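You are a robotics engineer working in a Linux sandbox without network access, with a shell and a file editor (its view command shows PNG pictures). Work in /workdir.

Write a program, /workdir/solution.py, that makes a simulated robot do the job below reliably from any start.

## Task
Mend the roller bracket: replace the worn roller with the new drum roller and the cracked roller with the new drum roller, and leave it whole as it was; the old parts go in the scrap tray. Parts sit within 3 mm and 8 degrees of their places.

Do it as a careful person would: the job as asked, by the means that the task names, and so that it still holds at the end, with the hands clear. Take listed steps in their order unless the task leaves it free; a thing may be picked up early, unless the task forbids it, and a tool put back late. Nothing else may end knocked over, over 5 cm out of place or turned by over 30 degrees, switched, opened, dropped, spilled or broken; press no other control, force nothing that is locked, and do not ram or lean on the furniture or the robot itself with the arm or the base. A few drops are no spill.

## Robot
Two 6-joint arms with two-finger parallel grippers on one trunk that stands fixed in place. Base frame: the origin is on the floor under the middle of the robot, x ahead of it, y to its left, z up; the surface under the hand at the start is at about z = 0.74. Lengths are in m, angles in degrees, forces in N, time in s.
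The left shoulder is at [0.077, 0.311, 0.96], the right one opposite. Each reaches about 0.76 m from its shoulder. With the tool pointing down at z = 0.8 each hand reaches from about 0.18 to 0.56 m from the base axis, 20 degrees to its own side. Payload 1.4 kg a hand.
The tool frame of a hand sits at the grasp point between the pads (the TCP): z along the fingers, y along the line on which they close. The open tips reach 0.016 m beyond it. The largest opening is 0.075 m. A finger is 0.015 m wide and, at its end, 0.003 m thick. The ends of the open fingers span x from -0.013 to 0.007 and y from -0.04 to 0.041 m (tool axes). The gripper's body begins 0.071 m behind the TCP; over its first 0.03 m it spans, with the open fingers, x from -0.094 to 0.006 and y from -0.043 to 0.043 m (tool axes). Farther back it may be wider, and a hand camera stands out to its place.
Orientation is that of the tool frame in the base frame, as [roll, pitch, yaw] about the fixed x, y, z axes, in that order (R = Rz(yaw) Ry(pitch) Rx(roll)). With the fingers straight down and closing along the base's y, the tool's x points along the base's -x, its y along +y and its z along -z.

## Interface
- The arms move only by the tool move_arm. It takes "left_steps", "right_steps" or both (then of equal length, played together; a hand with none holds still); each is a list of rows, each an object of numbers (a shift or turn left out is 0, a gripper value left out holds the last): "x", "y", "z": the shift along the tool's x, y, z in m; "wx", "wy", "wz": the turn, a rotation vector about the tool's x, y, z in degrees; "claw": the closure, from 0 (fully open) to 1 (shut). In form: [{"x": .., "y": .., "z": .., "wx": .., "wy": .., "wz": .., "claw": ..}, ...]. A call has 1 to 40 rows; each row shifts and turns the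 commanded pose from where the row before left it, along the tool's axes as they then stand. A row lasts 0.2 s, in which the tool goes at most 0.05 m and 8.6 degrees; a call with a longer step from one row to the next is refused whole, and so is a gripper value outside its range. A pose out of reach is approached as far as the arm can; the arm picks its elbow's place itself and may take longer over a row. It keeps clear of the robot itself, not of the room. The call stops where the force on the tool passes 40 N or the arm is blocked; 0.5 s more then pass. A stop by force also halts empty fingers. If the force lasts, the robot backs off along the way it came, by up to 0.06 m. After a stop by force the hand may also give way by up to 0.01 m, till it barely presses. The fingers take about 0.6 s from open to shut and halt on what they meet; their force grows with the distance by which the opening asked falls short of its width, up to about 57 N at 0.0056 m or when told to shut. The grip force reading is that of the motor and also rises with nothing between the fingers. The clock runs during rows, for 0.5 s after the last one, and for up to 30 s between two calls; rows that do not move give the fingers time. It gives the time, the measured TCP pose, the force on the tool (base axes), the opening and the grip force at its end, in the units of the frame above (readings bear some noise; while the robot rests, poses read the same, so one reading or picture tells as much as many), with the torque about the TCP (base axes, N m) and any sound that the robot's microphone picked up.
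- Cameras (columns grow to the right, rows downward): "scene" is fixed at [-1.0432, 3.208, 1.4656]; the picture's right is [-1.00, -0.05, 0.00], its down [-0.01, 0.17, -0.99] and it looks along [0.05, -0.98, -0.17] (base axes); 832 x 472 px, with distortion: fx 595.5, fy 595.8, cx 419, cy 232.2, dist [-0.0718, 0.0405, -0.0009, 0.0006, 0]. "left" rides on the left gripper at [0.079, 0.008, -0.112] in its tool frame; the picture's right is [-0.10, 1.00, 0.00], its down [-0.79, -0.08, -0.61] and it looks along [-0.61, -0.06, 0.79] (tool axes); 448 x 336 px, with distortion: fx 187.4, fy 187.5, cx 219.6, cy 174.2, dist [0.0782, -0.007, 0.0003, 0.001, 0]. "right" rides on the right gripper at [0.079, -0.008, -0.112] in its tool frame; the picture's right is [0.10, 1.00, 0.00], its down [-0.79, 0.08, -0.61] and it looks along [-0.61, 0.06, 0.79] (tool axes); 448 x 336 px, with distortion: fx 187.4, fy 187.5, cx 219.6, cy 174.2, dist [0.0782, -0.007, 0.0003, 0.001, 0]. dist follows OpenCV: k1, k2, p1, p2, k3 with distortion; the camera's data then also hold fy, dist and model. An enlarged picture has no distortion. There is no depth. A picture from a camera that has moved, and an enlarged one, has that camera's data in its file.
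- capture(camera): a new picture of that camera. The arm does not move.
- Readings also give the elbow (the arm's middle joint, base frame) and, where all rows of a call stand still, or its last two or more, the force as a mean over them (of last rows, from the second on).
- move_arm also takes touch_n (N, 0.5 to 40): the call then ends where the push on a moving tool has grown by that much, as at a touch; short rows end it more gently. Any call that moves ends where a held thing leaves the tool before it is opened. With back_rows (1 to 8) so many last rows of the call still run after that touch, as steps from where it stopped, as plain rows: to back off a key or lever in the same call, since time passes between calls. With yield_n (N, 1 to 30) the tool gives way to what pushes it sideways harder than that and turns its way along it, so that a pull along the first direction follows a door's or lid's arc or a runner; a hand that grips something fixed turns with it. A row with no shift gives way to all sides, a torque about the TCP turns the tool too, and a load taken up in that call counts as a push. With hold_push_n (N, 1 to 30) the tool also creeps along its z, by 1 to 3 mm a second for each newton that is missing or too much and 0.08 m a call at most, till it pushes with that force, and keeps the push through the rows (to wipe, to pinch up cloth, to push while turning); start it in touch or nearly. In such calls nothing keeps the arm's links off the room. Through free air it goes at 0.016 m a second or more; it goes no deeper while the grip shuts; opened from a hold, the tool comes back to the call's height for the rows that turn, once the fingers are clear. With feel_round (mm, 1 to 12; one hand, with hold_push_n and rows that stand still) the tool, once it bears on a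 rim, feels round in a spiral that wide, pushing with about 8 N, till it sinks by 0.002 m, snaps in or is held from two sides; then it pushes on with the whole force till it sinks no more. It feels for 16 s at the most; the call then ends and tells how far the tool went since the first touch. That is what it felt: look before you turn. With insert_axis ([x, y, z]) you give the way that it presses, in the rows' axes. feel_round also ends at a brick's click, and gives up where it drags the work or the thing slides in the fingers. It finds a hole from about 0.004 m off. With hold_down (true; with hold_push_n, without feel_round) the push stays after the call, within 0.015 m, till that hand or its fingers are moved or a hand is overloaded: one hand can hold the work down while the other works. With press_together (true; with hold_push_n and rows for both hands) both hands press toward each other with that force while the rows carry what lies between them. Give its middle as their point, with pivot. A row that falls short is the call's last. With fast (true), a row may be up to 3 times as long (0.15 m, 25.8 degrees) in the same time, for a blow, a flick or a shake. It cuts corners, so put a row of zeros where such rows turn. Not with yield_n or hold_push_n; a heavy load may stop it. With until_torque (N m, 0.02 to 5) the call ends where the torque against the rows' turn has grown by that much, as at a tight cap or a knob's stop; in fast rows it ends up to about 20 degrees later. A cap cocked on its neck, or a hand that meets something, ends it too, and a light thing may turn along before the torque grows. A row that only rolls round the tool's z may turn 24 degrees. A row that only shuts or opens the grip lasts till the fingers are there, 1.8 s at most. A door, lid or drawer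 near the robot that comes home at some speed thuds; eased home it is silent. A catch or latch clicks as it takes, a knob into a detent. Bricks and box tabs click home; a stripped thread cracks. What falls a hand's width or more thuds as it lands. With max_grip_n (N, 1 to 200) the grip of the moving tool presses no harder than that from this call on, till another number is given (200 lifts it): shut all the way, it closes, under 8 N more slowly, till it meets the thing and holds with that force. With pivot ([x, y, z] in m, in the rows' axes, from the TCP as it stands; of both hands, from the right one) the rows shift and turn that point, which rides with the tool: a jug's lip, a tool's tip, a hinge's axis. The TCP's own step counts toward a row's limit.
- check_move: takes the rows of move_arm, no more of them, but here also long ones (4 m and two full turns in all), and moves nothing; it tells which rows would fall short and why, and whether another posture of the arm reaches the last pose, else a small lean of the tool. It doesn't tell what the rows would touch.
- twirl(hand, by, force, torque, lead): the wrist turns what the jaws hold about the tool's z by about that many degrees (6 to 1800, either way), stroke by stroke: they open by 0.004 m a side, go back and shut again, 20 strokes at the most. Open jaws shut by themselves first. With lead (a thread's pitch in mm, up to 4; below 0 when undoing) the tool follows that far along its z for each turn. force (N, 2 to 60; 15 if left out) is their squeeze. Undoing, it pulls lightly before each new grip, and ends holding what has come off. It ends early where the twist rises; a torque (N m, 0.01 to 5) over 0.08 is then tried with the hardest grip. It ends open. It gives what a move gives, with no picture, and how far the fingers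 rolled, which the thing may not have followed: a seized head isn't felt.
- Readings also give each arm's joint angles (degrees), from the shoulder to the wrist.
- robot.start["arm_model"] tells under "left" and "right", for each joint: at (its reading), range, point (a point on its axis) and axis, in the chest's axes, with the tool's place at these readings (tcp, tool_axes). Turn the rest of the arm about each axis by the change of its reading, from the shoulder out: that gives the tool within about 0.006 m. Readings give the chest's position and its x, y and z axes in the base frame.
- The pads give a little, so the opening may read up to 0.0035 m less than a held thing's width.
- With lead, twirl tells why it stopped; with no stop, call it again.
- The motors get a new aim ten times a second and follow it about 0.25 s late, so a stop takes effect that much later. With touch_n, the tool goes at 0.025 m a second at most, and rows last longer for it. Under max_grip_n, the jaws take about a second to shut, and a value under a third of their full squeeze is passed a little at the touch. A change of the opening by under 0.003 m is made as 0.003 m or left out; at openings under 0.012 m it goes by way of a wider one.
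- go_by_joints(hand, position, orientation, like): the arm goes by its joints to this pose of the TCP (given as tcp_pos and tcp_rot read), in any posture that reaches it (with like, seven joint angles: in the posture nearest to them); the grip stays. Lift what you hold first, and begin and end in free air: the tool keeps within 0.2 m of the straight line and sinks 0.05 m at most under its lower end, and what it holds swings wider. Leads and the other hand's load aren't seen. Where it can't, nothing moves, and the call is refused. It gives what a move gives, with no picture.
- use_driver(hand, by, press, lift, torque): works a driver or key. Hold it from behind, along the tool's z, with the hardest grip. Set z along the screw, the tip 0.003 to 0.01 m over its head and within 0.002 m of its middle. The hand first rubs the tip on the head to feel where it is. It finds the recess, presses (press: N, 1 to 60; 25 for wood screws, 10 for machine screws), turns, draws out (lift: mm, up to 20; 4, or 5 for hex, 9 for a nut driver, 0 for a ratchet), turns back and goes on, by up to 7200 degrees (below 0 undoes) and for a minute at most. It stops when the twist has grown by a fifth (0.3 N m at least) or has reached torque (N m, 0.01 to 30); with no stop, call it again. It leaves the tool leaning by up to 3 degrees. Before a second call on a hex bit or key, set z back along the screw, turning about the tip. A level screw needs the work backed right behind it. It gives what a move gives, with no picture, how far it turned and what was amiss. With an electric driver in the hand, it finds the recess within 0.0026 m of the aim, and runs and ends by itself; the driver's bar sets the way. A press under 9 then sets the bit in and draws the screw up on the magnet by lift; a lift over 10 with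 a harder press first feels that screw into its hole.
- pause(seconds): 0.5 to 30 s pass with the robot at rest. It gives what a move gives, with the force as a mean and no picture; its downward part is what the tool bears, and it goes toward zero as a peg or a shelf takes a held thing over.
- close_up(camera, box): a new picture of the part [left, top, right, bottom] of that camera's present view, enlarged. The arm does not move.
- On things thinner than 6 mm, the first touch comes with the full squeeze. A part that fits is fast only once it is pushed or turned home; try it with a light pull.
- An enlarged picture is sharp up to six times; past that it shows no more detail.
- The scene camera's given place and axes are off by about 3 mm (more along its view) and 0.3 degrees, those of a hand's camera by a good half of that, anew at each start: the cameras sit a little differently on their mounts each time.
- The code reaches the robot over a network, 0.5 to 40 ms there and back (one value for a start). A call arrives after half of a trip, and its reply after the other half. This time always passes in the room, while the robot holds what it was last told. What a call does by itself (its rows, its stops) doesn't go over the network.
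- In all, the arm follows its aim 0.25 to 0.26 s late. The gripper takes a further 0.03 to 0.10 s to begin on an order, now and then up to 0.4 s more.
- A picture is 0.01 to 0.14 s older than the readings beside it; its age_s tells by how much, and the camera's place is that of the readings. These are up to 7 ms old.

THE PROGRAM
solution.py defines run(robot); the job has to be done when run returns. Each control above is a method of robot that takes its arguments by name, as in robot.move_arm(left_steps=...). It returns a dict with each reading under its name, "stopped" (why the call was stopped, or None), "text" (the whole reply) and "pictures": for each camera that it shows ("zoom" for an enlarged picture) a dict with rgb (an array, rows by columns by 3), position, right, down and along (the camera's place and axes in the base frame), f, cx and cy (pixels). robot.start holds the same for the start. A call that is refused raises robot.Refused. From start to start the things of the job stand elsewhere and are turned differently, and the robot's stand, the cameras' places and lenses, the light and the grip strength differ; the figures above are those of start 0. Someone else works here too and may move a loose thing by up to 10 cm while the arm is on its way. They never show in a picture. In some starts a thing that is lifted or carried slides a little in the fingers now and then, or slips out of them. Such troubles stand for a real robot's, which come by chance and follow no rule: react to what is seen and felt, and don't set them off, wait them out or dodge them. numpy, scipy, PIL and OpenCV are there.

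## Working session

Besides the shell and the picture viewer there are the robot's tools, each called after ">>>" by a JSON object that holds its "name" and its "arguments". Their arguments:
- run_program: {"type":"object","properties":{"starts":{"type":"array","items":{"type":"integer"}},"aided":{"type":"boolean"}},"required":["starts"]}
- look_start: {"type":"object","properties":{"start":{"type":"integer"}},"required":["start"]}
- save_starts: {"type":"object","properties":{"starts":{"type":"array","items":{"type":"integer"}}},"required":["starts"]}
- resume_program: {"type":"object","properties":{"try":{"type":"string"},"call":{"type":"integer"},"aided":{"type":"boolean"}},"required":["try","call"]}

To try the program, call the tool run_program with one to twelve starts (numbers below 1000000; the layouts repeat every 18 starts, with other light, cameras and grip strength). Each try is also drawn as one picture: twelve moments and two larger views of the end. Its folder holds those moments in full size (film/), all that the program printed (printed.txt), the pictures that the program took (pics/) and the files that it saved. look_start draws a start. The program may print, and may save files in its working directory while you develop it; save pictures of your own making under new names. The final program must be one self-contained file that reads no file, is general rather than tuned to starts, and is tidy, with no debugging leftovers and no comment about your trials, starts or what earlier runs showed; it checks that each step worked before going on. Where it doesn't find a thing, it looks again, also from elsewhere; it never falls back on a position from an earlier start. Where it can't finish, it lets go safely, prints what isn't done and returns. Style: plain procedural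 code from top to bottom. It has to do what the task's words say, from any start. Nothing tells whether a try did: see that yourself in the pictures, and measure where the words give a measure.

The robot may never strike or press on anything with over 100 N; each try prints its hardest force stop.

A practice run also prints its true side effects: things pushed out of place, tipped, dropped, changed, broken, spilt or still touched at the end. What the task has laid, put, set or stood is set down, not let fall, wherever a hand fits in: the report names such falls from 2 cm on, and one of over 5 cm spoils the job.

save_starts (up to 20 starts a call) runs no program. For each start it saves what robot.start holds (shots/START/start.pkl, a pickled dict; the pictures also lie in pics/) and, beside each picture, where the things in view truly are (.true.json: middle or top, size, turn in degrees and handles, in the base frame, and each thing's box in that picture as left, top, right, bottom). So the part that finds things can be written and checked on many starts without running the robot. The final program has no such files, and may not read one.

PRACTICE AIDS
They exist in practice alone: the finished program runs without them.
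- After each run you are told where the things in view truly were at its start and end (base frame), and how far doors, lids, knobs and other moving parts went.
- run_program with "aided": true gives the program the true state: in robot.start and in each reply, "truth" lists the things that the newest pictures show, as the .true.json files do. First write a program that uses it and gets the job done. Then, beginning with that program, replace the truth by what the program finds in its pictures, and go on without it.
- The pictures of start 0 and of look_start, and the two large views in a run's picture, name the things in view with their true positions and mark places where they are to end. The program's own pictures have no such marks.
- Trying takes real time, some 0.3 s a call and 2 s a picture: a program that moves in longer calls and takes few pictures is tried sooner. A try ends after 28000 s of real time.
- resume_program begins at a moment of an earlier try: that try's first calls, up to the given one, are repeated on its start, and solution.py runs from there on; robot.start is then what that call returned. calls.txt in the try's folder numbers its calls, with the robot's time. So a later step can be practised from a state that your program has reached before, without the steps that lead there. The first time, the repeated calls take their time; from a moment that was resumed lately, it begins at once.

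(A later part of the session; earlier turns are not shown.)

```bash
cd /workdir && cat src/s5*.py src/s6*.py
```

```text
# ------------------------------------------------------------------------------------ finding

GRID = 0.005
CELLS = np.stack(np.meshgrid(np.arange(0.1, 0.85, GRID), np.arange(-0.6, 0.7, GRID), indexing="ij"), -1)
TRAY_SIZE = np.array([0.21, 0.15])
TRAY_RIM = 0.03
TRAY_FLOOR = 0.004
# Where the left hand looks from (x, y, z, yaw, lean); the right hand mirrors it.
SURVEYS = (((0.33, 0.3, 0.98, 0, 0), (0.46, 0.3, 1.0, 0, 14), (0.35, 0.12, 1.02, -10, 11), (0.33, 0.08, 0.97, -20, 0)),
           ((0.42, 0.42, 0.94, 15, 10), (0.52, 0.3, 0.93, 0, 18), (0.48, 0.15, 0.94, -20, 15), (0.4, 0.02, 0.96, -35, 10)))


def bracket_shape(world):
    """The bracket with the parts that are on its shafts."""
    return joined([FRAME] + [placed(SHAPES[part["kind"]], part["on_bracket"])
                             for part in world["parts"] if part["on_bracket"] is not None])


def best_fit(view, shape, starts, leeway, screens, sigmas=(4, 2.5, 1.7, 1.2)):
    fits = [fit(view, shape, start, start, leeway, screens, sigmas) for start in starts]
    return max(fits, key=lambda entry: entry[1], default=(None, 0.0))


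def calibrate_mount(hand, view):
    """Find from the fingertips, if they show well, where the camera really sits."""
    shape, tool = finger_shape(view["width"]), view["tool"]
    starts = [tool @ frame(place=(x * MM, y * MM, 0)) for x in (-3, 0, 3) for y in (-3, 0, 3)]
    pose, score = best_fit(view, shape, starts, (3, 3, 3, 0.01, 0.01, 0.01), (), (5, 4, 3, 2, 1.5, 1.2))
    if score > 0.4:
        hand["mount"] = (inv(tool) @ pose)[:3, 3]


def search_bracket(world, view, yaws):
    """The bracket's best pose in a whole picture, wherever on the table it stands."""
    shape = bracket_shape(world)
    starts = [upright((x, y, TABLE), yaw) for x in (0.35, 0.5) for y in (-0.05, 0.1, 0.25) for yaw in yaws]
    return best_fit(view, shape, sweep(view, shape, starts, 0.08, 5, 8), (30, 30, 20, 4, 4, 8),
                    view["screens"], (5, 4, 3, 2, 1.5, 1.2))


def refind_bracket(world, view, reach=0.05):
    shape, pose = bracket_shape(world), world["bracket"]
    starts = [pose @ upright(yaw=yaw) for yaw in (-5, 0, 5)]
    return best_fit(view, shape, sweep(view, shape, starts, reach, 5, 4), (20, 20, 15, 4, 4, 6),
                    view["screens"], (5, 4, 3, 2, 1.5, 1.2))


def calibrate_hands(world, sightings):
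    """Solve for the bracket's place and each hand's tilt and shift from sightings of it."""
    hands = world["hands"]

    def errors(x):
        bracket = upright((x[0], x[1], TABLE), x[2])
        out = [x[3:] / np.tile([0.006] * 3 + [0.05] * 3, 2)]
        for hand, view, pose in sightings:
            own = x[3:9] if hand is hands[0] else x[9:]
            seen = advanced(view["read"], own) @ inv(view["tool"]) @ pose
            out.append(gap(seen, bracket) / ([0.002] * 3 + [0.008] * 3))
        return np.concatenate(out)

    start = np.r_[world["bracket"][:2, 3], yaw_of(world["bracket"]), np.zeros(12)]
    x = least_squares(errors, start, loss="soft_l1", x_scale="jac").x
    world["bracket"] = upright((x[0], x[1], TABLE), x[2])
    for hand, own in zip(hands, (x[3:9], x[9:])):
        hand["shift"], hand["tilt"] = own[:3], spin(own[3:])


def top_view(view, height, screens=()):
    """The view's tone over the table's cells at this height, and which of the cells it shows."""
    points, eye = np.dstack([CELLS, np.full(CELLS.shape[:2], height)]), view["frame"][:3, 3]
    pixels = project(view, points).astype(np.float32)
    shown = cv2.remap(open_pixels(view), pixels[..., 0], pixels[..., 1], cv2.INTER_NEAREST) > 0
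    shown &= ((points - eye) @ view["frame"][:3, 2] > 0.05) & (norm(points - eye, axis=2) < 2.6 * (eye[2] - TABLE))
    shown[shown] = ~hidden(points[shown], eye, screens, 0.004)
    return cv2.remap(view["tone"], pixels[..., 0], pixels[..., 1], cv2.INTER_LINEAR), shown


def wood_tone(view):
    """The tone of the bare table in this view: the commonest among the warm ones."""
    tone, shown = top_view(view, TABLE)
    tones = tone[shown]
    warm = tones[(tones[:, 1] > 0.2) & (tones[:, 2] < 0.3)]
    return np.median(warm if len(warm) > 20 else view["tone"].reshape(-1, 3), axis=0)


def is_bare(off):
    """Whether a tone that differs so from the table's is that of bare table."""
    return (np.abs(off[..., 1]) < 0.36) & (np.abs(off[..., 2]) < 0.13) & (off[..., 0] > -0.7)


def is_red(tone):
    return (tone[..., 2] > 0.3) & (tone[..., 1] > 0.6)


def search_tray(views, least, old=None, screens=()):
    """The pose of the red scrap tray, x along its length, if that share of it shows; else None.
    Where the views leave it open, the pose stays near the old one."""
    votes = np.zeros(CELLS.shape[:2], np.float32)
    for view in views:
        tone, shown = map(np.array, zip(*(top_view(view, TABLE + share * TRAY_RIM, screens) for share in (0.3, 0.95))))
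        votes += 1.0 * (shown & is_red(tone)).all(0) - (shown & is_bare(tone - wood_tone(view))).any(0)
    offsets = np.stack(np.meshgrid(*[np.arange(-27, 28) * GRID] * 2, indexing="ij"), -1)
    best, pose = least, None
    for yaw in np.arange(-90, 90, 2) + (0 if old is None else yaw_of(old)):
        out = (np.abs(offsets @ upright(yaw=yaw)[:2, :2]) - TRAY_SIZE / 2).max(-1)
        inside = np.clip(0.5 - out / GRID, 0, 1).astype(np.float32)
        score = cv2.filter2D(np.sign(votes), -1, inside, borderType=cv2.BORDER_CONSTANT) / inside.sum()
        if old is not None:
            score -= 0.4 * norm(CELLS - old[:2, 3], axis=2) + 0.001 * abs(yaw - yaw_of(old))
        if score.max() > best:
            best = score.max()
            pose = upright((*CELLS[np.unravel_index(score.argmax(), score.shape)], TABLE), yaw)
    return pose


def bare_table(views):
    """For each cell, how far it is to anything that was not seen to be bare table."""
    votes = np.zeros(CELLS.shape[:2])
    for view in views:
        tone, shown = top_view(view, TABLE)
        votes += shown * np.where(is_bare(tone - wood_tone(view)), 1, -1)
    bare = cv2.medianBlur((votes > 0).astype(np.uint8), 3)
    return cv2.distanceTransform(np.pad(bare, 1), cv2.DIST_L2, 5)[1:-1, 1:-1] * GRID


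def tone_on(view, shape, pose, points, screens=()):
    """The middling tone at those of a shape's own points that the view shows."""
    points = np.asarray(points)[:, :3]
    eye = view["frame"][:3, 3]
    shown = ~hidden(points, apply(inv(pose), eye), shape["solids"], -0.0005)
    shown &= ~hidden(apply(pose, points), eye, [*view["screens"], *screens], 0.001)
    if not shown.any():
        return np.full(3, np.nan)
    pixels = project(view, apply(pose, points[shown])).astype(np.float32)[None]
    return np.median(cv2.remap(view["tone"], pixels[..., 0], pixels[..., 1], cv2.INTER_LINEAR)[0], axis=0)


def is_blue(view, pose):
    """Whether the roller at pose has the blue hub of a new one."""
    return tone_on(view, SHAPES["roller"], pose, circle(9, 34, 16))[1] < -0.3


def is_scrapped(view, pose):
    """Whether the roller at pose has the red of the scrap tray round its foot."""
    return is_red(tone_on(view, SHAPES["roller"], pose, circle(33, 0)))


def search_spares(views):
    """The poses of the new rollers that these whole pictures show, the surest first."""
    shape = SHAPES["roller"]
    found = []
    for view in views:
        tone, shown = top_view(view, TABLE + 0.03)
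        blue = CELLS[shown & (tone[..., 1] < -0.3)]
        tiles = np.unique(np.round(blue / 0.06), axis=0) * 0.06
        starts = [upright((x, y, TABLE + TRAY_FLOOR)) for x, y in tiles]
        for start in sweep(view, shape, starts, 0.035, 3, 6):
            pose, score = fit(view, shape, start, start, (10, 10, 3, 1, 1, 0.1), view["screens"], (2, 1.5, 1.2))
            tyre = tone_on(view, shape, pose, circle(25, 27, 16))
            hub = tone_on(view, shape, pose, circle(9, 34, 16))
            if score > 0.35 and is_blue(view, pose) and tyre[1] > hub[1] + 0.3:
                found.append((score, pose))
    spares = []
    for _, pose in sorted(found, key=lambda entry: -entry[0]):
        if all(norm(pose[:2, 3] - other[:2, 3]) > 0.05 for other in spares):
            spares.append(pose)
    return spares


def look_over(hand, stances):
    """Whole pictures of the table from these stances on the hand's own side."""
    views, side = [], hand["side"]
    for x, y, z, yaw, lean in stances:
        with suppress(Trouble):
            glide(hand, [stance((x, side * y, z), side * yaw, lean)], 0.04, 8)
        if not hand["mount"].any():
            calibrate_mount(hand, take_view(hand, where(hand)[:3, 3], 0.055))
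        views.append((hand, take_view(hand)))
    glide(hand, [resting_pose(hand)], 0.04, 8)
    return views


def take_stock(world, views):
    """Fill the world with what the pictures show.  Tells what is still missing, if anything."""
    for hand, view in views:
        aim_view(hand, view)
    pose, score = None, 0
    for _, view in sorted(views, key=lambda entry: abs(entry[1]["frame"][1, 3])):
        if score < 0.5:
            pose, score = max((pose, score), search_bracket(world, view, range(0, 360, 8)),
                              key=lambda entry: entry[1])
    if score < 0.42:
        return "the bracket"
    world["bracket"] = upright((*pose[:2, 3], TABLE), yaw_of(pose))
    sightings = []
    for hand, view in views:
        pose, score = refind_bracket(world, view)
        if score > 0.38 and len(seen_edges(view, bracket_shape(world), pose, view["screens"])[0]) > 400:
            sightings.append((hand, view, pose))
    calibrate_hands(world, sightings)

    views = [aim_view(hand, view) for hand, view in views]
    world["bare"] = bare_table(views)
    world["tray"] = search_tray(views, 0.5)
    spares = search_spares(views)[:len(SHAFTS)]
    if world["tray"] is None:
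        return "the scrap tray"
    if len(spares) < len(SHAFTS):
        return "a new roller"
    world["parts"] += [make_part("new roller", upright((*pose[:2, 3], TABLE + TRAY_FLOOR))) for pose in spares]
    return None


def survey(world):
    """Look over the table with both hands, from more places if something is not found."""
    views = []
    for hand in world["hands"]:
        with suppress(Trouble):
            glide(hand, [resting_pose(hand)], 0.04, 8)
    for stances in SURVEYS:
        for hand in world["hands"]:
            views += look_over(hand, stances)
        missing = take_stock(world, views)
        if missing is None:
            return
    raise Trouble(f"{missing} was not found")


# ------------------------------------------------------------------------------------ planning

# By kind, in mm: radius, height, width in the jaws, opening to come in with, and where the lowest
# fingertip corners go: above the part's underside and short of its axis.
SIZES = {"roller": dict(radius=29, height=34, width=58, opening=75, above=9, short=5),
         "spacer": dict(radius=12.5, height=7, width=24.6, opening=44, above=1, short=3.5),
         "clip": dict(radius=17, height=9, width=26.5, opening=46, above=2, short=3.5),
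         "pulley": dict(radius=25, height=34, width=50, opening=68, above=14, short=4)}
LEANS = (15, 20, 25, 30, 35, 40)
RELAY = 8       # the strain that is worth passing a part from hand to hand


def make_part(name, pose=None, shaft=None):
    kind = name.split()[-1]
    part = dict(name=name, kind=kind, pose=pose, shaft=shaft, on_bracket=None, scrapped=False, known={})
    part.update({key: value * MM for key, value in SIZES[kind].items()})
    if shaft is not None:
        part["on_bracket"] = seat(SHAFTS[shaft], SEATS[kind])
    return part


def pose_of(world, part):
    return part["pose"] if part["on_bracket"] is None else world["bracket"] @ part["on_bracket"]


def loose_parts(world):
    return [part for part in world["parts"] if part["on_bracket"] is None and part["pose"] is not None]


def obstacles(world, spare=None):
    """What stands on the table as upright posts (x, y, radius, top), but for those at spare."""
    posts = []
    if world["bracket"] is not None:
        own = [(x, 61, 4, 22) for x in range(-170, 171, 17)] + [(x, 5, 55, 5) for x in range(-120, 121, 40)]
        own += [(*IDLER, 25, 50), (*IDLER, 17, SHAFT_TOP)] + [(*spot, 6, SHAFT_TOP) for spot in SHAFTS]
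        posts += [(*apply(world["bracket"], (x * MM, y * MM, 0))[:2], radius * MM, TABLE + top * MM)
                  for x, y, radius, top in own]
    if world["tray"] is not None:
        for along in np.linspace(-0.5, 0.5, 11):
            for spot in ((along, 0.5), (along, -0.5), (0.5, along), (-0.5, along)):
                posts.append((*apply(world["tray"], (*(TRAY_SIZE * spot), 0))[:2], 0.003, TABLE + TRAY_RIM))
    for part in world["parts"]:
        pose = pose_of(world, part)
        if pose is not None:
            posts.append((*pose[:2, 3], part["radius"], pose[2, 3] + part["height"]))
    posts = np.reshape(posts, (-1, 4))
    if spare is None:
        return posts
    return posts[(norm(posts[:, :2] - spare[:2], axis=1) > 0.004) & (posts[:, 3] > min(spare[2], TABLE + PLATE) + MM)]


def floor_at(world, spot):
    """The height of what a loose thing at this spot lies on."""
    x, y, _ = apply(inv(world["bracket"]), (*spot[:2], TABLE)) / MM
    if abs(x) < 170 and -62 + 0.23 * max(0, abs(x) - 60) < y < 60:
        return TABLE + PLATE
    in_tray = np.all(np.abs(apply(inv(world["tray"]), (*spot[:2], TABLE))[:2]) < TRAY_SIZE / 2)
    return TABLE + TRAY_FLOOR * in_tray


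def hand_balls(pose, width):
    """The hand as balls (x, y, z, radius): the fingers first, then body, wrist and camera."""
    half = width / MM / 2
    balls = [(x, side * (half + y), z, radius) for side in (1, -1)
             for x, y, z, radius in ((-1, 1, 10, 6), (-8, 3, -4, 13), (-16, 6, -26, 21), (-26, 10, -52, 28))]
    balls += [(-20, 0, -92, 42), (-62, 0, -92, 42), (-44, 0, -150, 42), (-44, 0, -205, 45),
              (35, 0, -118, 26), (86, 0, -121, 32)]
    balls = np.array(balls) * MM
    return np.column_stack([apply(pose, balls[:, :3]), balls[:, 3]])


def clearance(balls, posts):
    """The least gap between the balls and the posts."""
    aside = norm(balls[:, None, :2] - posts[:, :2], axis=2) - posts[:, 2]
    above = balls[:, None, 2] - posts[:, 3]
    return np.min(np.hypot(np.maximum(aside, 0), np.maximum(above, 0)) - balls[:, 3:], initial=1)


def strain(hand, pose, width, posts, rise=0.06):
    """How awkward it is for the hand to work at pose and to rise from it: infinite if it can't."""
    reach = pose[:2, 3] - hand["points"][0, :2]
    joints = np.array([-np.degrees(np.arctan2(reach[1], reach[0])), 35, 95, 35, 90, 0])
    cost = 0.0
    for height in (0, rise):
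        joints, reached = inverse(hand, as_read(hand, raised(pose, height)), joints)
        margin = np.minimum(joints - hand["range"][:, 0], hand["range"][:, 1] - joints).min()
        if not reached or margin < 5:
            return np.inf
        cost = max(cost, (max(0, 55 - joints[2]) / 14) ** 2 + (max(0, 15 - margin) / 6) ** 2)
    balls = hand_balls(pose, width)
    room = min(clearance(balls, posts), (balls[:, 0] - balls[:, 3]).min() - 0.145,
               (balls[8:, 2] - balls[8:, 3]).min() - TABLE)
    if room < 0.002:
        return np.inf
    return cost + (max(0, 0.022 - room) / 0.007) ** 2 + ((joints[4] - 90) / 14) ** 2 + (joints[5] / 70) ** 2


def grip_on(part, heading, lean):
    """The tool's pose in the part's frame.  A clip is taken by one corner and the side opposite."""
    aside = 0.0038 * (1 if round(heading) % 120 == 0 else -1) if part["kind"] == "clip" else 0
    return stance(apply(upright(yaw=heading), (-part["short"], aside, part["above"])), heading, lean)


def best_way(world, hand, part, ways):
    """Of these ways (the part's pose, the grip on it) the least awkward, after its strain."""
    best = (np.inf, None, None)
    for pose, grip in ways:
        tool = pose @ grip
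        reach = tool[:2, 3] - hand["points"][0, :2]
        if -tool[:2, 0] @ reach > 0.35 * norm(reach):
            cost = strain(hand, tool, part["opening"], obstacles(world, pose[:3, 3]))
            if cost < best[0]:
                best = (cost, pose, grip)
    return best


def best_grip(world, hand, part, pose, lean):
    step = 60 if part["kind"] == "clip" else 10
    return best_way(world, hand, part, [(pose, grip_on(part, heading, lean)) for heading in range(0, 360, step)])


def best_setting(world, hand, part, grip, target):
    """The best turn for a part in this grip at target.  On a shaft a clip keeps the target's turn."""
    step = 120 if part["kind"] == "clip" and target[2, 3] > TABLE + 0.01 else 10
    return best_way(world, hand, part, [(target @ upright(yaw=yaw), grip) for yaw in range(0, 360, step)])


def plan_grip(world, hand, part, target=None):
    """The strain and the grip that serve best for taking the part and setting it at target."""
    pose = pose_of(world, part)
    step = 60 if part["kind"] == "clip" else 360
    best = (np.inf, None)
    for lean in LEANS:
        for heading in range(0, 360, step):
            if part["kind"] == "clip":
                cost, _, grip = best_way(world, hand, part, [(pose, grip_on(part, heading, lean))])
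            else:
                cost, _, grip = best_grip(world, hand, part, pose, lean)
            cost += ((lean - 20) / 9) ** 2
            if cost < best[0] and target is not None:
                cost += best_setting(world, hand, part, grip, target)[0]
            if cost < best[0]:
                best = (cost, grip)
    return best


def plan_steadying(world, helper, pulley, other):
    """The grip on the idler pulley that leaves most room for the other hand, which works at other."""
    theirs = np.vstack([hand_balls(raised(other, height), 0.046) for height in (0, 0.04, 0.08)])
    best = (np.inf, None)
    for lean in LEANS + (45, 50):
        for heading in range(0, 360, 10):
            cost, pose, grip = best_way(world, helper, pulley, [(pose_of(world, pulley), grip_on(pulley, heading, lean))])
            if grip is not None:
                ours = hand_balls(pose @ grip, pulley["opening"])
                room = np.min(norm(ours[:, None, :3] - theirs[:, :3], axis=2) - ours[:, 3:] - theirs[:, 3])
                cost += (max(0, 0.04 - room) / 0.009) ** 2 + ((lean - 20) / 16) ** 2
                if cost < best[0]:
                    best = (cost, grip)
    if best[1] is None:
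        raise Trouble("the other hand cannot reach the bracket to hold it down")
    return best[1]


def ease(world, hand, part, pose):
    """The least strain with which the hand can take the part at pose."""
    return min(best_grip(world, hand, part, pose, lean)[0] + ((lean - 20) / 9) ** 2 for lean in LEANS[1::2])


def plan_route(world, part, target):
    """The hand that takes the part, its grip, and whether it has to pass the part on to the other."""
    hands = world["hands"]
    if part["kind"] == "clip" and part["on_bracket"] is not None:
        aside = (pose_of(world, part) - world["bracket"] @ seat(IDLER, 0))[1, 3]
        hands = [hand for hand in hands if hand["side"] * aside >= 0]
    routes = [(*plan_grip(world, hand, part, target), hand, False) for hand in hands]
    if target is not None and min(route[0] for route in routes) > RELAY:
        for hand in hands:
            cost, grip = plan_grip(world, hand, part)
            if grip is not None:
                cost += RELAY + ease(world, hand["other"], part, target)
                routes.append((cost, grip, hand, True))
    cost, grip, hand, relay = min(routes, key=lambda route: route[0])
    if cost == np.inf:
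        raise Trouble(f"the {part['name']} or its place is out of reach")
    return hand, grip, relay


def best_spot(world, hand, spots, costs, then=None):
    """The best pose for the held part among these spots, for this hand and for the hand then."""
    part = hand["held"]
    best = (np.inf, None)
    for index in np.argsort(costs)[:120]:
        if costs[index] < best[0]:
            target = upright(spots[index])
            cost, pose, _ = best_setting(world, hand, part, part["grip"], target)
            if then is not None and cost + costs[index] < best[0]:
                cost += ease(world, then, part, target)
            if cost + costs[index] < best[0]:
                best = (cost + costs[index], pose)
    if best[1] is None:
        raise Trouble(f"there is no free place for the {part['name']}")
    return best[1]


def room_at(world, spots, spare=None):
    posts = obstacles(world, spare)
    return (norm(spots[:, None, :2] - posts[:, :2], axis=2) - posts[:, 2]).min(1)


def spot_on_table(world, hand, then=None):
    """Where on bare table the hand best lays its part, for itself or for the hand then."""
    part = hand["held"]
    spots = CELLS[::4, ::4][world["bare"][::4, ::4] > part["radius"] + 0.02]
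    spots = spots[room_at(world, spots) > part["opening"] / 2 + 0.022]
    costs = norm(spots - where(hand)[:2, 3], axis=1) / 0.1
    if then is not None:
        costs += sum(np.maximum(norm(spots - each["points"][0, :2], axis=1) - 0.48, 0) / 0.03
                     for each in (hand, then))
    return best_spot(world, hand, np.column_stack([spots, np.full(len(spots), TABLE)]), costs, then)


def tray_spots(world, spare=None):
    """The spots in the scrap tray where a roller fits, and the room round each."""
    spots = apply(world["tray"], [(x * MM, y * MM, TRAY_FLOOR) for x in range(-60, 61, 10) for y in (-24, -12, 0, 12, 24)])
    room = room_at(world, spots, spare)
    if room.max() <= 0.038:
        raise Trouble("the scrap tray is full")
    return spots[room > 0.038], room[room > 0.038]


def spot_in_tray(world, hand):
    """Where in the scrap tray the hand best lays its roller: the first one at the far end."""
    spots, room = tray_spots(world)
    reach = norm(spots[:, :2] - hand["points"][0, :2], axis=1)
    costs = np.maximum(0.065 - room, 0) / 0.006
    if not any(part["scrapped"] for part in world["parts"]):
        costs += (np.maximum(np.median(reach) + 0.035 - reach, 0) / 0.012) ** 2
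    return best_spot(world, hand, spots, costs)


def travel(world, hand, goal):
    """Go to goal by way of the lowest level at which the hand and its load clear everything."""
    start, posts = where(hand), obstacles(world)
    ends = [start, goal]
    level = min(start[2, 3], goal[2, 3])
    for _ in range(20):
        ends = [raised(pose, max(0, level - pose[2, 3])) for pose in (start, goal)]
        room = 1
        for share in np.linspace(0, 1, 16)[1:-1]:
            pose = advanced(ends[0], gap(ends[1], ends[0]) * share)
            balls = hand_balls(pose, hand["width"])
            if hand["held"] is not None:
                part = hand["held"]
                balls = np.vstack([balls, [*apply(pose @ inv(part["grip"]), UP * part["height"] / 2),
                                           1.1 * part["radius"]]])
            room = min(room, clearance(balls, posts))
        if room > 0.014:
            break
        level += 0.01
    way = [pose for pose, end in zip(ends, (start, goal)) if pose[2, 3] > end[2, 3] + 0.001]
    glide(hand, way + [goal])


def park(world, hand):
    if norm(gap(resting_pose(hand), where(hand))[:3]) > 0.04:
        travel(world, hand, resting_pose(hand))
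```

```bash
cd /workdir && cat src/s7*.py src/s8*.py
```

```text
# ------------------------------------------------------------------------------------ looking

def adopt(hand, pose, height, level):
    """Take a fitted pose of something that stands upright at this height: its lean and its rise
    are errors of the hand's readings.  Gives the thing's pose."""
    if level:
        turn = np.cross(pose[:3, 2], UP)
        pose = turned_about(pose, turn, where(hand)[:3, 3])
        hand["tilt"] = spin(turn) @ hand["tilt"]
    hand["shift"] = hand["shift"] + UP * (height - pose[2, 3])
    return upright((*pose[:2, 3], height), yaw_of(pose))


def screens_in(world, hand, view, part=None):
    """The solids in the view that may hide the part (or, with no part, the bracket)."""
    screens = list(view["screens"])
    if norm(gap(where(hand["other"]), where(hand))[:3]) < 0.3:
        screens += [solid(apply(where(hand["other"]), corners)) for corners in gripper_corners(hand["other"]["width"])]
    others = [(other, other["pose"]) for other in loose_parts(world) if other is not part]
    if hand["held"] is not None and hand["held"] is not part:
        others.append((hand["held"], view["tool"] @ inv(hand["held"]["grip"])))
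    for other, pose in others:
        screens += placed(SHAPES[other["kind"]], pose)["solids"]
    if part is not None:
        screens += placed(bracket_shape(world), world["bracket"])["solids"]
    return screens


def see_bracket(world, hand, view, reach, lean=1.5):
    """Bring the bracket's pose and the hand's tilt, which is in doubt by lean degrees, up to date.
    Tells whether the bracket was seen."""
    shape, prior = bracket_shape(world), world["bracket"]
    screens = screens_in(world, hand, view)
    starts = [prior] + sweep(view, shape, [prior], reach, 7, 3)
    pose, score = best_fit(view, shape, starts, (8, 8, 6, lean, lean, 3), screens, (6, 4, 3, 2, 1.5, 1.2))
    if score < 0.45:
        return False
    world["bracket"] = adopt(hand, pose, TABLE, True)
    aim_view(hand, view)
    return True


def see_loose(world, hand, part, view, reach):
    """Bring a loose part's pose up to date.  Tells whether it was seen."""
    shape, prior = SHAPES[part["kind"]], part["pose"]
    big = part["kind"] == "roller"
    turns = (-12, 0, 12) if part["kind"] == "clip" else (0,)
    starts = [prior] + sweep(view, shape, [prior @ upright(yaw=yaw) for yaw in turns], reach, 7, 3)
    leeway = (8, 8, 6, 1.2, 1.2, 0.1) if big else (6, 6, 2.5, 0.5, 0.5, 12 if len(turns) > 1 else 0.1)
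    pose, score = best_fit(view, shape, starts, leeway, screens_in(world, hand, view, part), (6, 4, 3, 2, 1.5, 1.2))
    if score < 0.42:
        return False
    part["pose"] = adopt(hand, pose, prior[2, 3], big)
    return True


def held_pose(hand):
    return where(hand) @ inv(hand["held"]["grip"])


def see_held(hand):
    """Bring up to date how the part sits in the fingers.  Tells whether it was seen there.
    The picture is not trusted for how far from the camera a small part is."""
    part = hand["held"]
    if hand["width"] < 0.6 * part["width"]:
        return False
    prior = frame(where(hand)[:3, :3] @ part["first grip"][:3, :3].T, held_pose(hand)[:3, 3])
    view = take_view(hand, apply(prior, UP * part["height"] / 2), part["radius"] + 0.014)
    ahead = unit(np.cross(view["tool"][:3, 1], prior[:3, 2]))
    own = frame(np.column_stack([ahead, np.cross(prior[:3, 2], ahead), prior[:3, 2]]), prior[:3, 3])
    shape = placed(SHAPES[part["kind"]], inv(own) @ prior)
    starts = [own @ frame(place=(x * MM, 0, z * MM))
              for x, z in ((0, 0), (3, 0), (-3, 0), (0, -3), (0, 3), (-4, -5), (0, -8))]
    pose, score = best_fit(view, shape, starts, (3, 1, 2, 1, 4, 3 if part["kind"] == "clip" else 0.1),
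                           view["screens"], (5, 3, 2, 1.5, 1.2))
    if score < 0.42:
        return False
    pose = pose @ inv(own) @ prior
    if part["kind"] != "roller":
        sight = unit(apply(pose, UP * part["height"] / 2) - view["frame"][:3, 3])
        pose = raised(pose, gap(prior, pose)[:3] @ sight, sight)
    part["grip"] = inv(pose) @ view["tool"]
    return True


def see_tray(world, hand):
    """Bring the pose of the scrap tray and of what lies in it up to date.  Tells by how much."""
    old, view = world["tray"], take_view(hand)
    pose = search_tray([view], 0.1, old, screens_in(world, hand, view))
    if pose is None:
        raise Trouble("the scrap tray was not seen")
    for part in world["parts"]:
        if part["scrapped"]:
            part["pose"] = pose @ inv(old) @ part["pose"]
    world["tray"] = pose
    return norm(gap(pose, old)[:3])


def shows_on_shaft(world, hand, part, view):
    """Whether the view shows the part where it belongs on its shaft."""
    shape, pose = SHAPES[part["kind"]], pose_of(world, part)
    found, score = fit(view, shape, pose, pose, (1, 1, 2, 1, 1, 5), screens_in(world, hand, view), (3, 2, 1.5, 1.2))
    return score > 0.42 and norm(gap(found, pose)[:3]) < 0.003


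def shows_washer(world, hand, shaft):
    """Whether the red thrust washer lies on its seat under the roller that the hand has raised."""
    foot = seat(SHAFTS[shaft], 0)
    view = take_view(hand, apply(world["bracket"] @ foot, UP * 0.02), 0.07)
    see_bracket(world, hand, view, 0.006, 0.5)
    washer, plate = (tone_on(view, FRAME, world["bracket"], apply(foot, ring[:, :3]), screens_in(world, hand, view))
                     for ring in (circle(10, SEATS["roller"]), circle(26, PLATE / MM)))
    return washer[1] - plate[1] > 0.5


def look(world, hand, part, reach):
    """Look closely at a part where it is believed to be."""
    pose = pose_of(world, part)
    if part["on_bracket"] is not None:
        view = take_view(hand, np.array([*pose[:2, 3], TABLE + 0.035]), 0.075)
        seen = see_bracket(world, hand, view, reach)
    else:
        view = take_view(hand, apply(pose, UP * part["height"] / 2), part["radius"] + reach + 0.008)
        seen = see_loose(world, hand, part, view, reach)
    if not seen:
        raise Trouble(f"the {part['name']} is not where it was")
    return view


def lookouts(world, centre):
    """Hands and their poses for looking at the table about centre, the most telling first."""
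    found = []
    for hand in world["hands"]:
        for x, y in ((0, 0), (-0.1, 0), (0.1, 0), (0, 0.13), (0, -0.13)):
            tip = np.array([max(centre[0] + x, 0.32), centre[1] + y, TABLE + 0.2])
            reach = tip[:2] - hand["points"][0, :2]
            tip[:2] -= reach * max(0, 1 - 0.44 / norm(reach))
            pose = stance(tip, np.degrees(np.arctan2(reach[1], reach[0])), 8)
            if strain(hand, pose, OPENING, obstacles(world), 0.01) < np.inf:
                found.append((np.hypot(x, y) + 0.3 * norm(reach), hand, pose))
    return [entry[1:] for entry in sorted(found, key=lambda entry: entry[0])[:6]]


def search_part(world, hand, part):
    """Scan the table under the hand for a loose part, piece by piece.  Tells whether it was found."""
    shape, clip = SHAPES[part["kind"]], part["kind"] == "clip"
    old = part["kind"] == "roller" and part["name"] != "new roller"
    others = [other for other in loose_parts(world) if other is not part]
    best = 0.5
    for x in (-0.075, 0.01, 0.095):
        for y in (-0.1, 0, 0.1):
            centre = np.array([*where(hand)[:2, 3] + (x, y), TABLE + TRAY_FLOOR / 2])
            view = take_view(hand, centre, 0.06 + part["radius"])
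            starts = [upright(centre, yaw) for yaw in (range(0, 120, 15) if clip else (0,))]
            pose, score = best_fit(view, shape, sweep(view, shape, starts, 0.06, 5, 4),
                                   (8, 8, 6, 1, 1, 10 if clip else 0.1), screens_in(world, hand, view, part))
            if score > best and all(norm(gap(pose, other["pose"])[:2]) > other["radius"] for other in others):
                if part["kind"] != "roller" or is_blue(view, pose) != old:
                    best = score
                    part.update(pose=upright((*pose[:2, 3], floor_at(world, pose[:3, 3])), yaw_of(pose)),
                                on_bracket=None, known={}, scrapped=old and is_scrapped(view, pose))
    return best > 0.5


def relocate_bracket(world, hand):
    """Find the bracket in a whole picture, should someone have moved it.  Tells if it was seen."""
    view = take_view(hand)
    pose, score = search_bracket(world, view, yaw_of(world["bracket"]) + np.arange(-40, 41, 8))
    if score > 0.42:
        world["bracket"] = adopt(hand, pose, TABLE, True)
    return score > 0.42


def find(world, part):
    """Look for a part that is not where it was believed to be, from one place after another."""
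    for hand, pose in lookouts(world, pose_of(world, part)[:3, 3]):
        park(world, hand["other"])
        travel(world, hand, pose)
        if relocate_bracket(world, hand) and part["shaft"] is not None:
            before = part["on_bracket"]
            if before is None:
                part["on_bracket"] = seat(SHAFTS[part["shaft"]], SEATS[part["kind"]])
            view = take_view(hand, np.array([*pose_of(world, part)[:2, 3], TABLE + 0.035]), 0.075)
            if see_bracket(world, hand, view, 0.02) and shows_on_shaft(world, hand, part, view):
                part.update(pose=None, known={})
                return
            part["on_bracket"] = before
        if search_part(world, hand, part):
            return
    raise Trouble(f"the {part['name']} was not found")


# ------------------------------------------------------------------------------------ handling

def over_shaft(part):
    """How far a part has to rise to be clear of its shaft."""
    return 0 if part["on_bracket"] is None else SHAFT_TOP * MM - part["on_bracket"][2, 3]


def grasp(world, hand, part, grip):
    """Close the fingers on a part, looking at it afresh on the way."""
    def goal(height):
        return raised(pose_of(world, part) @ grip, height)

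    over = max(part["height"], over_shaft(part)) - part["above"]
    jaws(hand, part["opening"])
    hand["tilt"], hand["shift"] = part["known"].get(hand["name"], (hand["tilt"], hand["shift"]))
    travel(world, hand, goal(over + 0.035))
    look(world, hand, part, 0.03)
    glide(hand, [goal(over + 0.02), goal(over + 0.008)], 0.008)
    look(world, hand, part, 0.008)
    settle(hand, goal(over + 0.008), (0.002, 0.004))
    glide(hand, [goal(-0.0005)], 0.005, free=False)
    look(world, hand, part, 0.005)
    settle(hand, goal(0), (0.0016, 0.0014), tries=5)
    part["grip"] = part["first grip"] = inv(pose_of(world, part)) @ where(hand)
    jaws(hand, 0)
    if abs(hand["width"] - part["width"] + 0.001) > 0.0035:
        raise Trouble(f"the fingers missed the {part['name']}")


def take_up(hand, part):
    part.update(pose=None, on_bracket=None, known={})
    hand["held"] = part


def check_held(hand):
    if not see_held(hand):
        raise Trouble(f"the {hand['held']['name']} is not in the fingers as it should be")


def let_go(hand, part, rise):
    jaws(hand, part["opening"])
    hand["held"] = None
    glide(hand, [raised(where(hand), rise)], 0.01)


def leave_washer(world, hand, shaft):
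    """Raise a roller on its shaft.  If the washer clings to it, rub that off against the shaft."""
    start = where(hand)
    for force, top, turn in ((0, 0, 0), (5, 0.018, 0), (5, 0.048, 45), (7, 0.048, 135), (8, 0.048, 270)):
        if force:
            glide(hand, [raised(start, 0.002)], 0.005, free=False)
            heights = np.arange(0.004, top, 0.002)
            glide(hand, [raised(start, height) for height in heights], 0.001, free=False,
                  pushes=[force * bearing(turn + 45 * index) + UP for index in range(len(heights))])
            jaws(hand, 0)
        glide(hand, [raised(start, 0.036)], 0.005, free=False)
        if shows_washer(world, hand, shaft):
            return
    glide(hand, [start], 0.005, free=False)
    raise Trouble("the washer would not stay on its seat")


def lift(world, hand, part, grip):
    """Take a part and draw it straight up, clear of its shaft if it is on one."""
    grasp(world, hand, part, grip)
    clear = raised(where(hand), over_shaft(part) + 0.018)
    on_washer = part["kind"] == "roller" and part["on_bracket"] is not None
    take_up(hand, part)
    if on_washer:
        leave_washer(world, hand, part["shaft"])
    glide(hand, [clear], 0.005, free=False)


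def pull_off(world, hand, clip, grip):
    """Pull a clip off its shaft while the other hand holds the bracket down by the idler pulley."""
    helper, pulley = hand["other"], make_part("idler pulley")
    pulley["on_bracket"] = seat(IDLER, SEATS["roller"])
    grasp(world, helper, pulley, plan_steadying(world, helper, pulley, pose_of(world, clip) @ grip))
    steady = helper["joints"]
    weights = np.linspace(0, -min(32, lasting_push(helper, steady)), 8)
    bear(helper, steady, weights[1:])
    try:
        grasp(world, hand, clip, grip)
        joints, start = hand["joints"], where(hand)
        for force in range(10, 47, 4):
            left = tug(hand, joints, force)
            if where(hand)[2, 3] - start[2, 3] > 0.018 + 0.00045 * left:
                break
        else:
            bear(hand, joints, np.linspace(left, 0, 5))
            raise Trouble("the clip did not come off")
        take_up(hand, clip)
        glide(hand, [raised(start, 0.1)])
    finally:
        bear(helper, steady, weights[-2::-1])
        jaws(helper, pulley["opening"])
    glide(helper, [raised(where(helper), 0.06)], 0.01)
    park(world, helper)


def set_down(world, hand, pose):
    """Stand the held part at pose and let go of it.  Gives the view that shows it standing there."""
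    part = hand["held"]
    travel(world, hand, raised(pose @ part["grip"], 0.025))
    check_held(hand)
    if not touch_down(hand, raised(pose @ part["grip"], 0.002), 0.03):
        raise Trouble(f"nothing was felt under the {part['name']}")
    jaws(hand, 0)
    if held_pose(hand)[2, 3] > pose[2, 3] + 0.014:
        world["bare"] = np.minimum(world["bare"], norm(CELLS - pose[:2, 3], axis=2))
        raise Trouble(f"something lies where the {part['name']} was to go")
    part["pose"] = adopt(hand, held_pose(hand), pose[2, 3], False)
    let_go(hand, part, part["height"] + 0.02)
    view = look(world, hand, part, 0.008)
    part["known"] = {hand["name"]: (hand["tilt"], hand["shift"])}
    return view


def scrap(world, hand):
    """Stand the held roller in the scrap tray, after a look at the tray's near end."""
    part = hand["held"]
    for _ in range(4):
        pose = spot_in_tray(world, hand)
        ends = apply(world["tray"], [(-0.07, 0, 0.085), (0.07, 0, 0.085)])
        pose[:3, 3] = min(ends, key=lambda end: norm(end - hand["points"][0]))
        travel(world, hand, pose @ part["grip"])
        if see_tray(world, hand) < 0.025:
            break
    view = set_down(world, hand, spot_in_tray(world, hand))
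    part["scrapped"] = is_scrapped(view, part["pose"])
    if not part["scrapped"]:
        raise Trouble(f"the {part['name']} does not stand in the scrap tray")


def press_home(hand):
    """Press the held clip down, harder and harder, till it is heard to snap."""
    joints, left = hand["joints"], 0
    for force in range(6, 39, 4):
        if "snap" not in hand["heard"]:
            left = tug(hand, joints, -force)
    bear(hand, joints, np.linspace(left, 0, 5))


def over_seat(world, hand, home, height):
    """The tool's pose with the held part at this height over its home on the bracket."""
    return raised(world["bracket"] @ home, height) @ hand["held"]["grip"]


def see_shaft(world, hand, home, reach):
    """Look at the held part and its shaft.  Gives the part's offset from home and the line of sight."""
    check_held(hand)
    view = take_view(hand, apply(world["bracket"], (*home[:2, 3], 0.054)), 0.08)
    if not see_bracket(world, hand, view, reach, 0.6):
        raise Trouble("the bracket is not where it was")
    middle = apply(held_pose(hand), UP * hand["held"]["height"] / 2)
    return gap(held_pose(hand), world["bracket"] @ home)[:3], unit(middle - view["frame"][:3, 3])


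def work_down(world, hand, home):
    """Lower the held part from over its shaft to its home.  Where it comes to rest, its place on
    the line of sight is known: on the shaft's tip it is pushed towards the axis, and further down
    it is worked round and round."""
    part = hand["held"]
    entry = height = SHAFT_TOP * MM - home[2, 3]
    for force in (4, 5, 7, 10, 13, 13, 0):
        touch_down(hand, over_seat(world, hand, home, height - 0.006), height + 0.004)
        jaws(hand, 0)
        offset, sight = see_shaft(world, hand, home, 0.008)
        truly = offset - sight * (offset[:2] @ sight[:2]) / (sight[:2] @ sight[:2])
        beside = norm(truly - offset) > 0.014 or norm(truly[:2]) > 0.008
        if "snap" in hand["heard"] or (norm(truly) < 0.0032 and not beside):
            return
        if beside or not force:
            raise Trouble(f"the {part['name']} did not go down the shaft")
        pushes = [4 * bearing(yaw) - force * UP for yaw in range(0, 720, 45)]
        if truly[2] > entry - 0.005:
            truly = offset + sight * (entry - offset[2]) / sight[2]
            pushes = [-share * force * unit(truly * [1, 1, 0]) - 3 * UP for share in np.linspace(0, 0.8, 8)]
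        part["grip"] = inv(frame(place=truly - offset) @ held_pose(hand)) @ where(hand)
        glide(hand, [over_seat(world, hand, home, truly[2] - 0.002)] * len(pushes), free=False, pushes=pushes)
        height = gap(where(hand), over_seat(world, hand, home, 0))[2]


def fit_on(world, hand, shaft):
    """Put the held part on a shaft, down to its seat, and press it home if it is a clip."""
    part = hand["held"]
    part["shaft"] = shaft
    pose = best_setting(world, hand, part, part["grip"], world["bracket"] @ seat(SHAFTS[shaft], SEATS[part["kind"]]))[1]
    if pose is None:
        raise Trouble(f"the shaft is out of reach with the {part['name']}")
    home = inv(world["bracket"]) @ pose
    entry = SHAFT_TOP * MM - home[2, 3]

    travel(world, hand, over_seat(world, hand, home, entry + 0.028))
    see_bracket(world, hand, take_view(hand), 0.03)
    see_shaft(world, hand, home, 0.03)
    glide(hand, [over_seat(world, hand, home, entry + height) for height in (0.016, 0.006)], 0.005)
    see_shaft(world, hand, home, 0.008)
    settle(hand, over_seat(world, hand, home, entry + 0.005), (0.0008, 0.003), inv(part["grip"])[:3, 3])
    hand["heard"] = ""
    work_down(world, hand, home)
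    if part["kind"] == "clip":
        press_home(hand)
    part["on_bracket"] = home
    let_go(hand, part, entry + 0.02)
    if not shows_on_shaft(world, hand, part, look(world, hand, part, 0.008)):
        raise Trouble(f"the {part['name']} does not show on its seat")
    if part["kind"] == "clip" and "snap" not in hand["heard"]:
        raise Trouble("the clip did not snap home")


# ------------------------------------------------------------------------------------ the job

def holder(world, part):
    return next((hand for hand in world["hands"] if hand["held"] is part), None)


def recover(world, part):
    """After a mishap: get the hands clear, keep the part if it is still held, or else find it."""
    for hand in sorted(world["hands"], key=lambda hand: -where(hand)[2, 3]):
        if hand["held"] is part and (part["on_bracket"] is not None or hand["width"] < 0.6 * part["width"]):
            part["pose"] = upright((*held_pose(hand)[:2, 3], TABLE))
            hand["held"] = None
        jaws(hand, max(part["opening"], hand["width"]) if hand["held"] is None else 0)
        if where(hand)[2, 3] < TABLE + 0.11:
            glide(hand, [raised(where(hand), TABLE + 0.12 - where(hand)[2, 3])], 0.008, free=False)
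        if where(hand)[2, 3] < TABLE + 0.1:
            raise Trouble(f"the {hand['name']} hand is caught")
        reset_aim(hand)
        if hand["held"] is None:
            park(world, hand)
    if holder(world, part) is None:
        find(world, part)
    else:
        relocate_bracket(world, holder(world, part))


def advance(world, part, to):
    """Take the part one stage towards its place.  Tells whether it has got there."""
    if part["scrapped"] or (to == part["shaft"] and part["on_bracket"] is not None and part["kind"] != "clip"):
        return True
    target = None
    if to == "tray":
        spots, room = tray_spots(world, None if part["pose"] is None else part["pose"][:3, 3])
        target = upright(spots[np.argmin(norm(spots[:, :2], axis=1) - 2 * np.minimum(room, 0.06))])
    elif to != "aside":
        target = world["bracket"] @ seat(SHAFTS[to], SEATS[part["kind"]])
    hand, relay = holder(world, part), False
    if hand is None:
        hand, grip, relay = plan_route(world, part, target)
        park(world, hand["other"])
        (pull_off if part["kind"] == "clip" and part["on_bracket"] is not None else lift)(world, hand, part, grip)
        check_held(hand)
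    elif target is not None:
        relay = best_setting(world, hand, part, part["grip"], target)[1] is None
    if relay or to == "aside":
        set_down(world, hand, spot_on_table(world, hand, hand["other"] if relay else None))
    elif to == "tray":
        scrap(world, hand)
    else:
        fit_on(world, hand, to)
    return not relay


def bring(world, part, to):
    """Bring a part "aside" on the table, to the scrap "tray" or onto the shaft of that number."""
    upset = False
    for _ in range(8):
        try:
            if upset:
                recover(world, part)
                upset = False
            if advance(world, part, to):
                return
        except Trouble as trouble:
            print(f"Trying again: {trouble}.")
            upset = True
    raise Trouble(f"the {part['name']} could not be brought to its place")


def replace_roller(world, shaft):
    clip, spacer, old = (part for part in world["parts"] if part["shaft"] == shaft)
    spares = [part for part in world["parts"] if part["shaft"] is None]
    new = min(spares, key=lambda part: part["pose"][0, 3])
    for part, to in ((clip, "aside"), (spacer, "aside"), (old, "tray"), (new, shaft), (spacer, shaft), (clip, shaft)):
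        bring(world, part, to)


def stand_clear(world):
    """Lay down whatever is still held and take both hands away."""
    for hand in world["hands"]:
        try:
            if hand["held"] is not None:
                set_down(world, hand, spot_on_table(world, hand))
        except Trouble as trouble:
            print(f"Trouble in laying a part down: {trouble}.")
        try:
            park(world, hand)
        except Trouble as trouble:
            print(f"The {hand['name']} hand is not clear: {trouble}.")


def run(robot):
    left, right = make_hand(robot, "left"), make_hand(robot, "right")
    left["other"], right["other"] = right, left
    world = dict(hands=[left, right], bracket=None, tray=None, bare=None, parts=[])
    olds = ["worn roller", "cracked roller"]
    for shaft, old in enumerate(olds):
        world["parts"] += [make_part(name, shaft=shaft) for name in ("clip", "spacer", old)]
    try:
        survey(world)
        for shaft in range(len(SHAFTS)):
            replace_roller(world, shaft)
            olds.pop(0)
    except Trouble as trouble:
        print(f"Not done: replacing the {' and the '.join(olds)}, because {trouble}.")
    stand_clear(world)
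```

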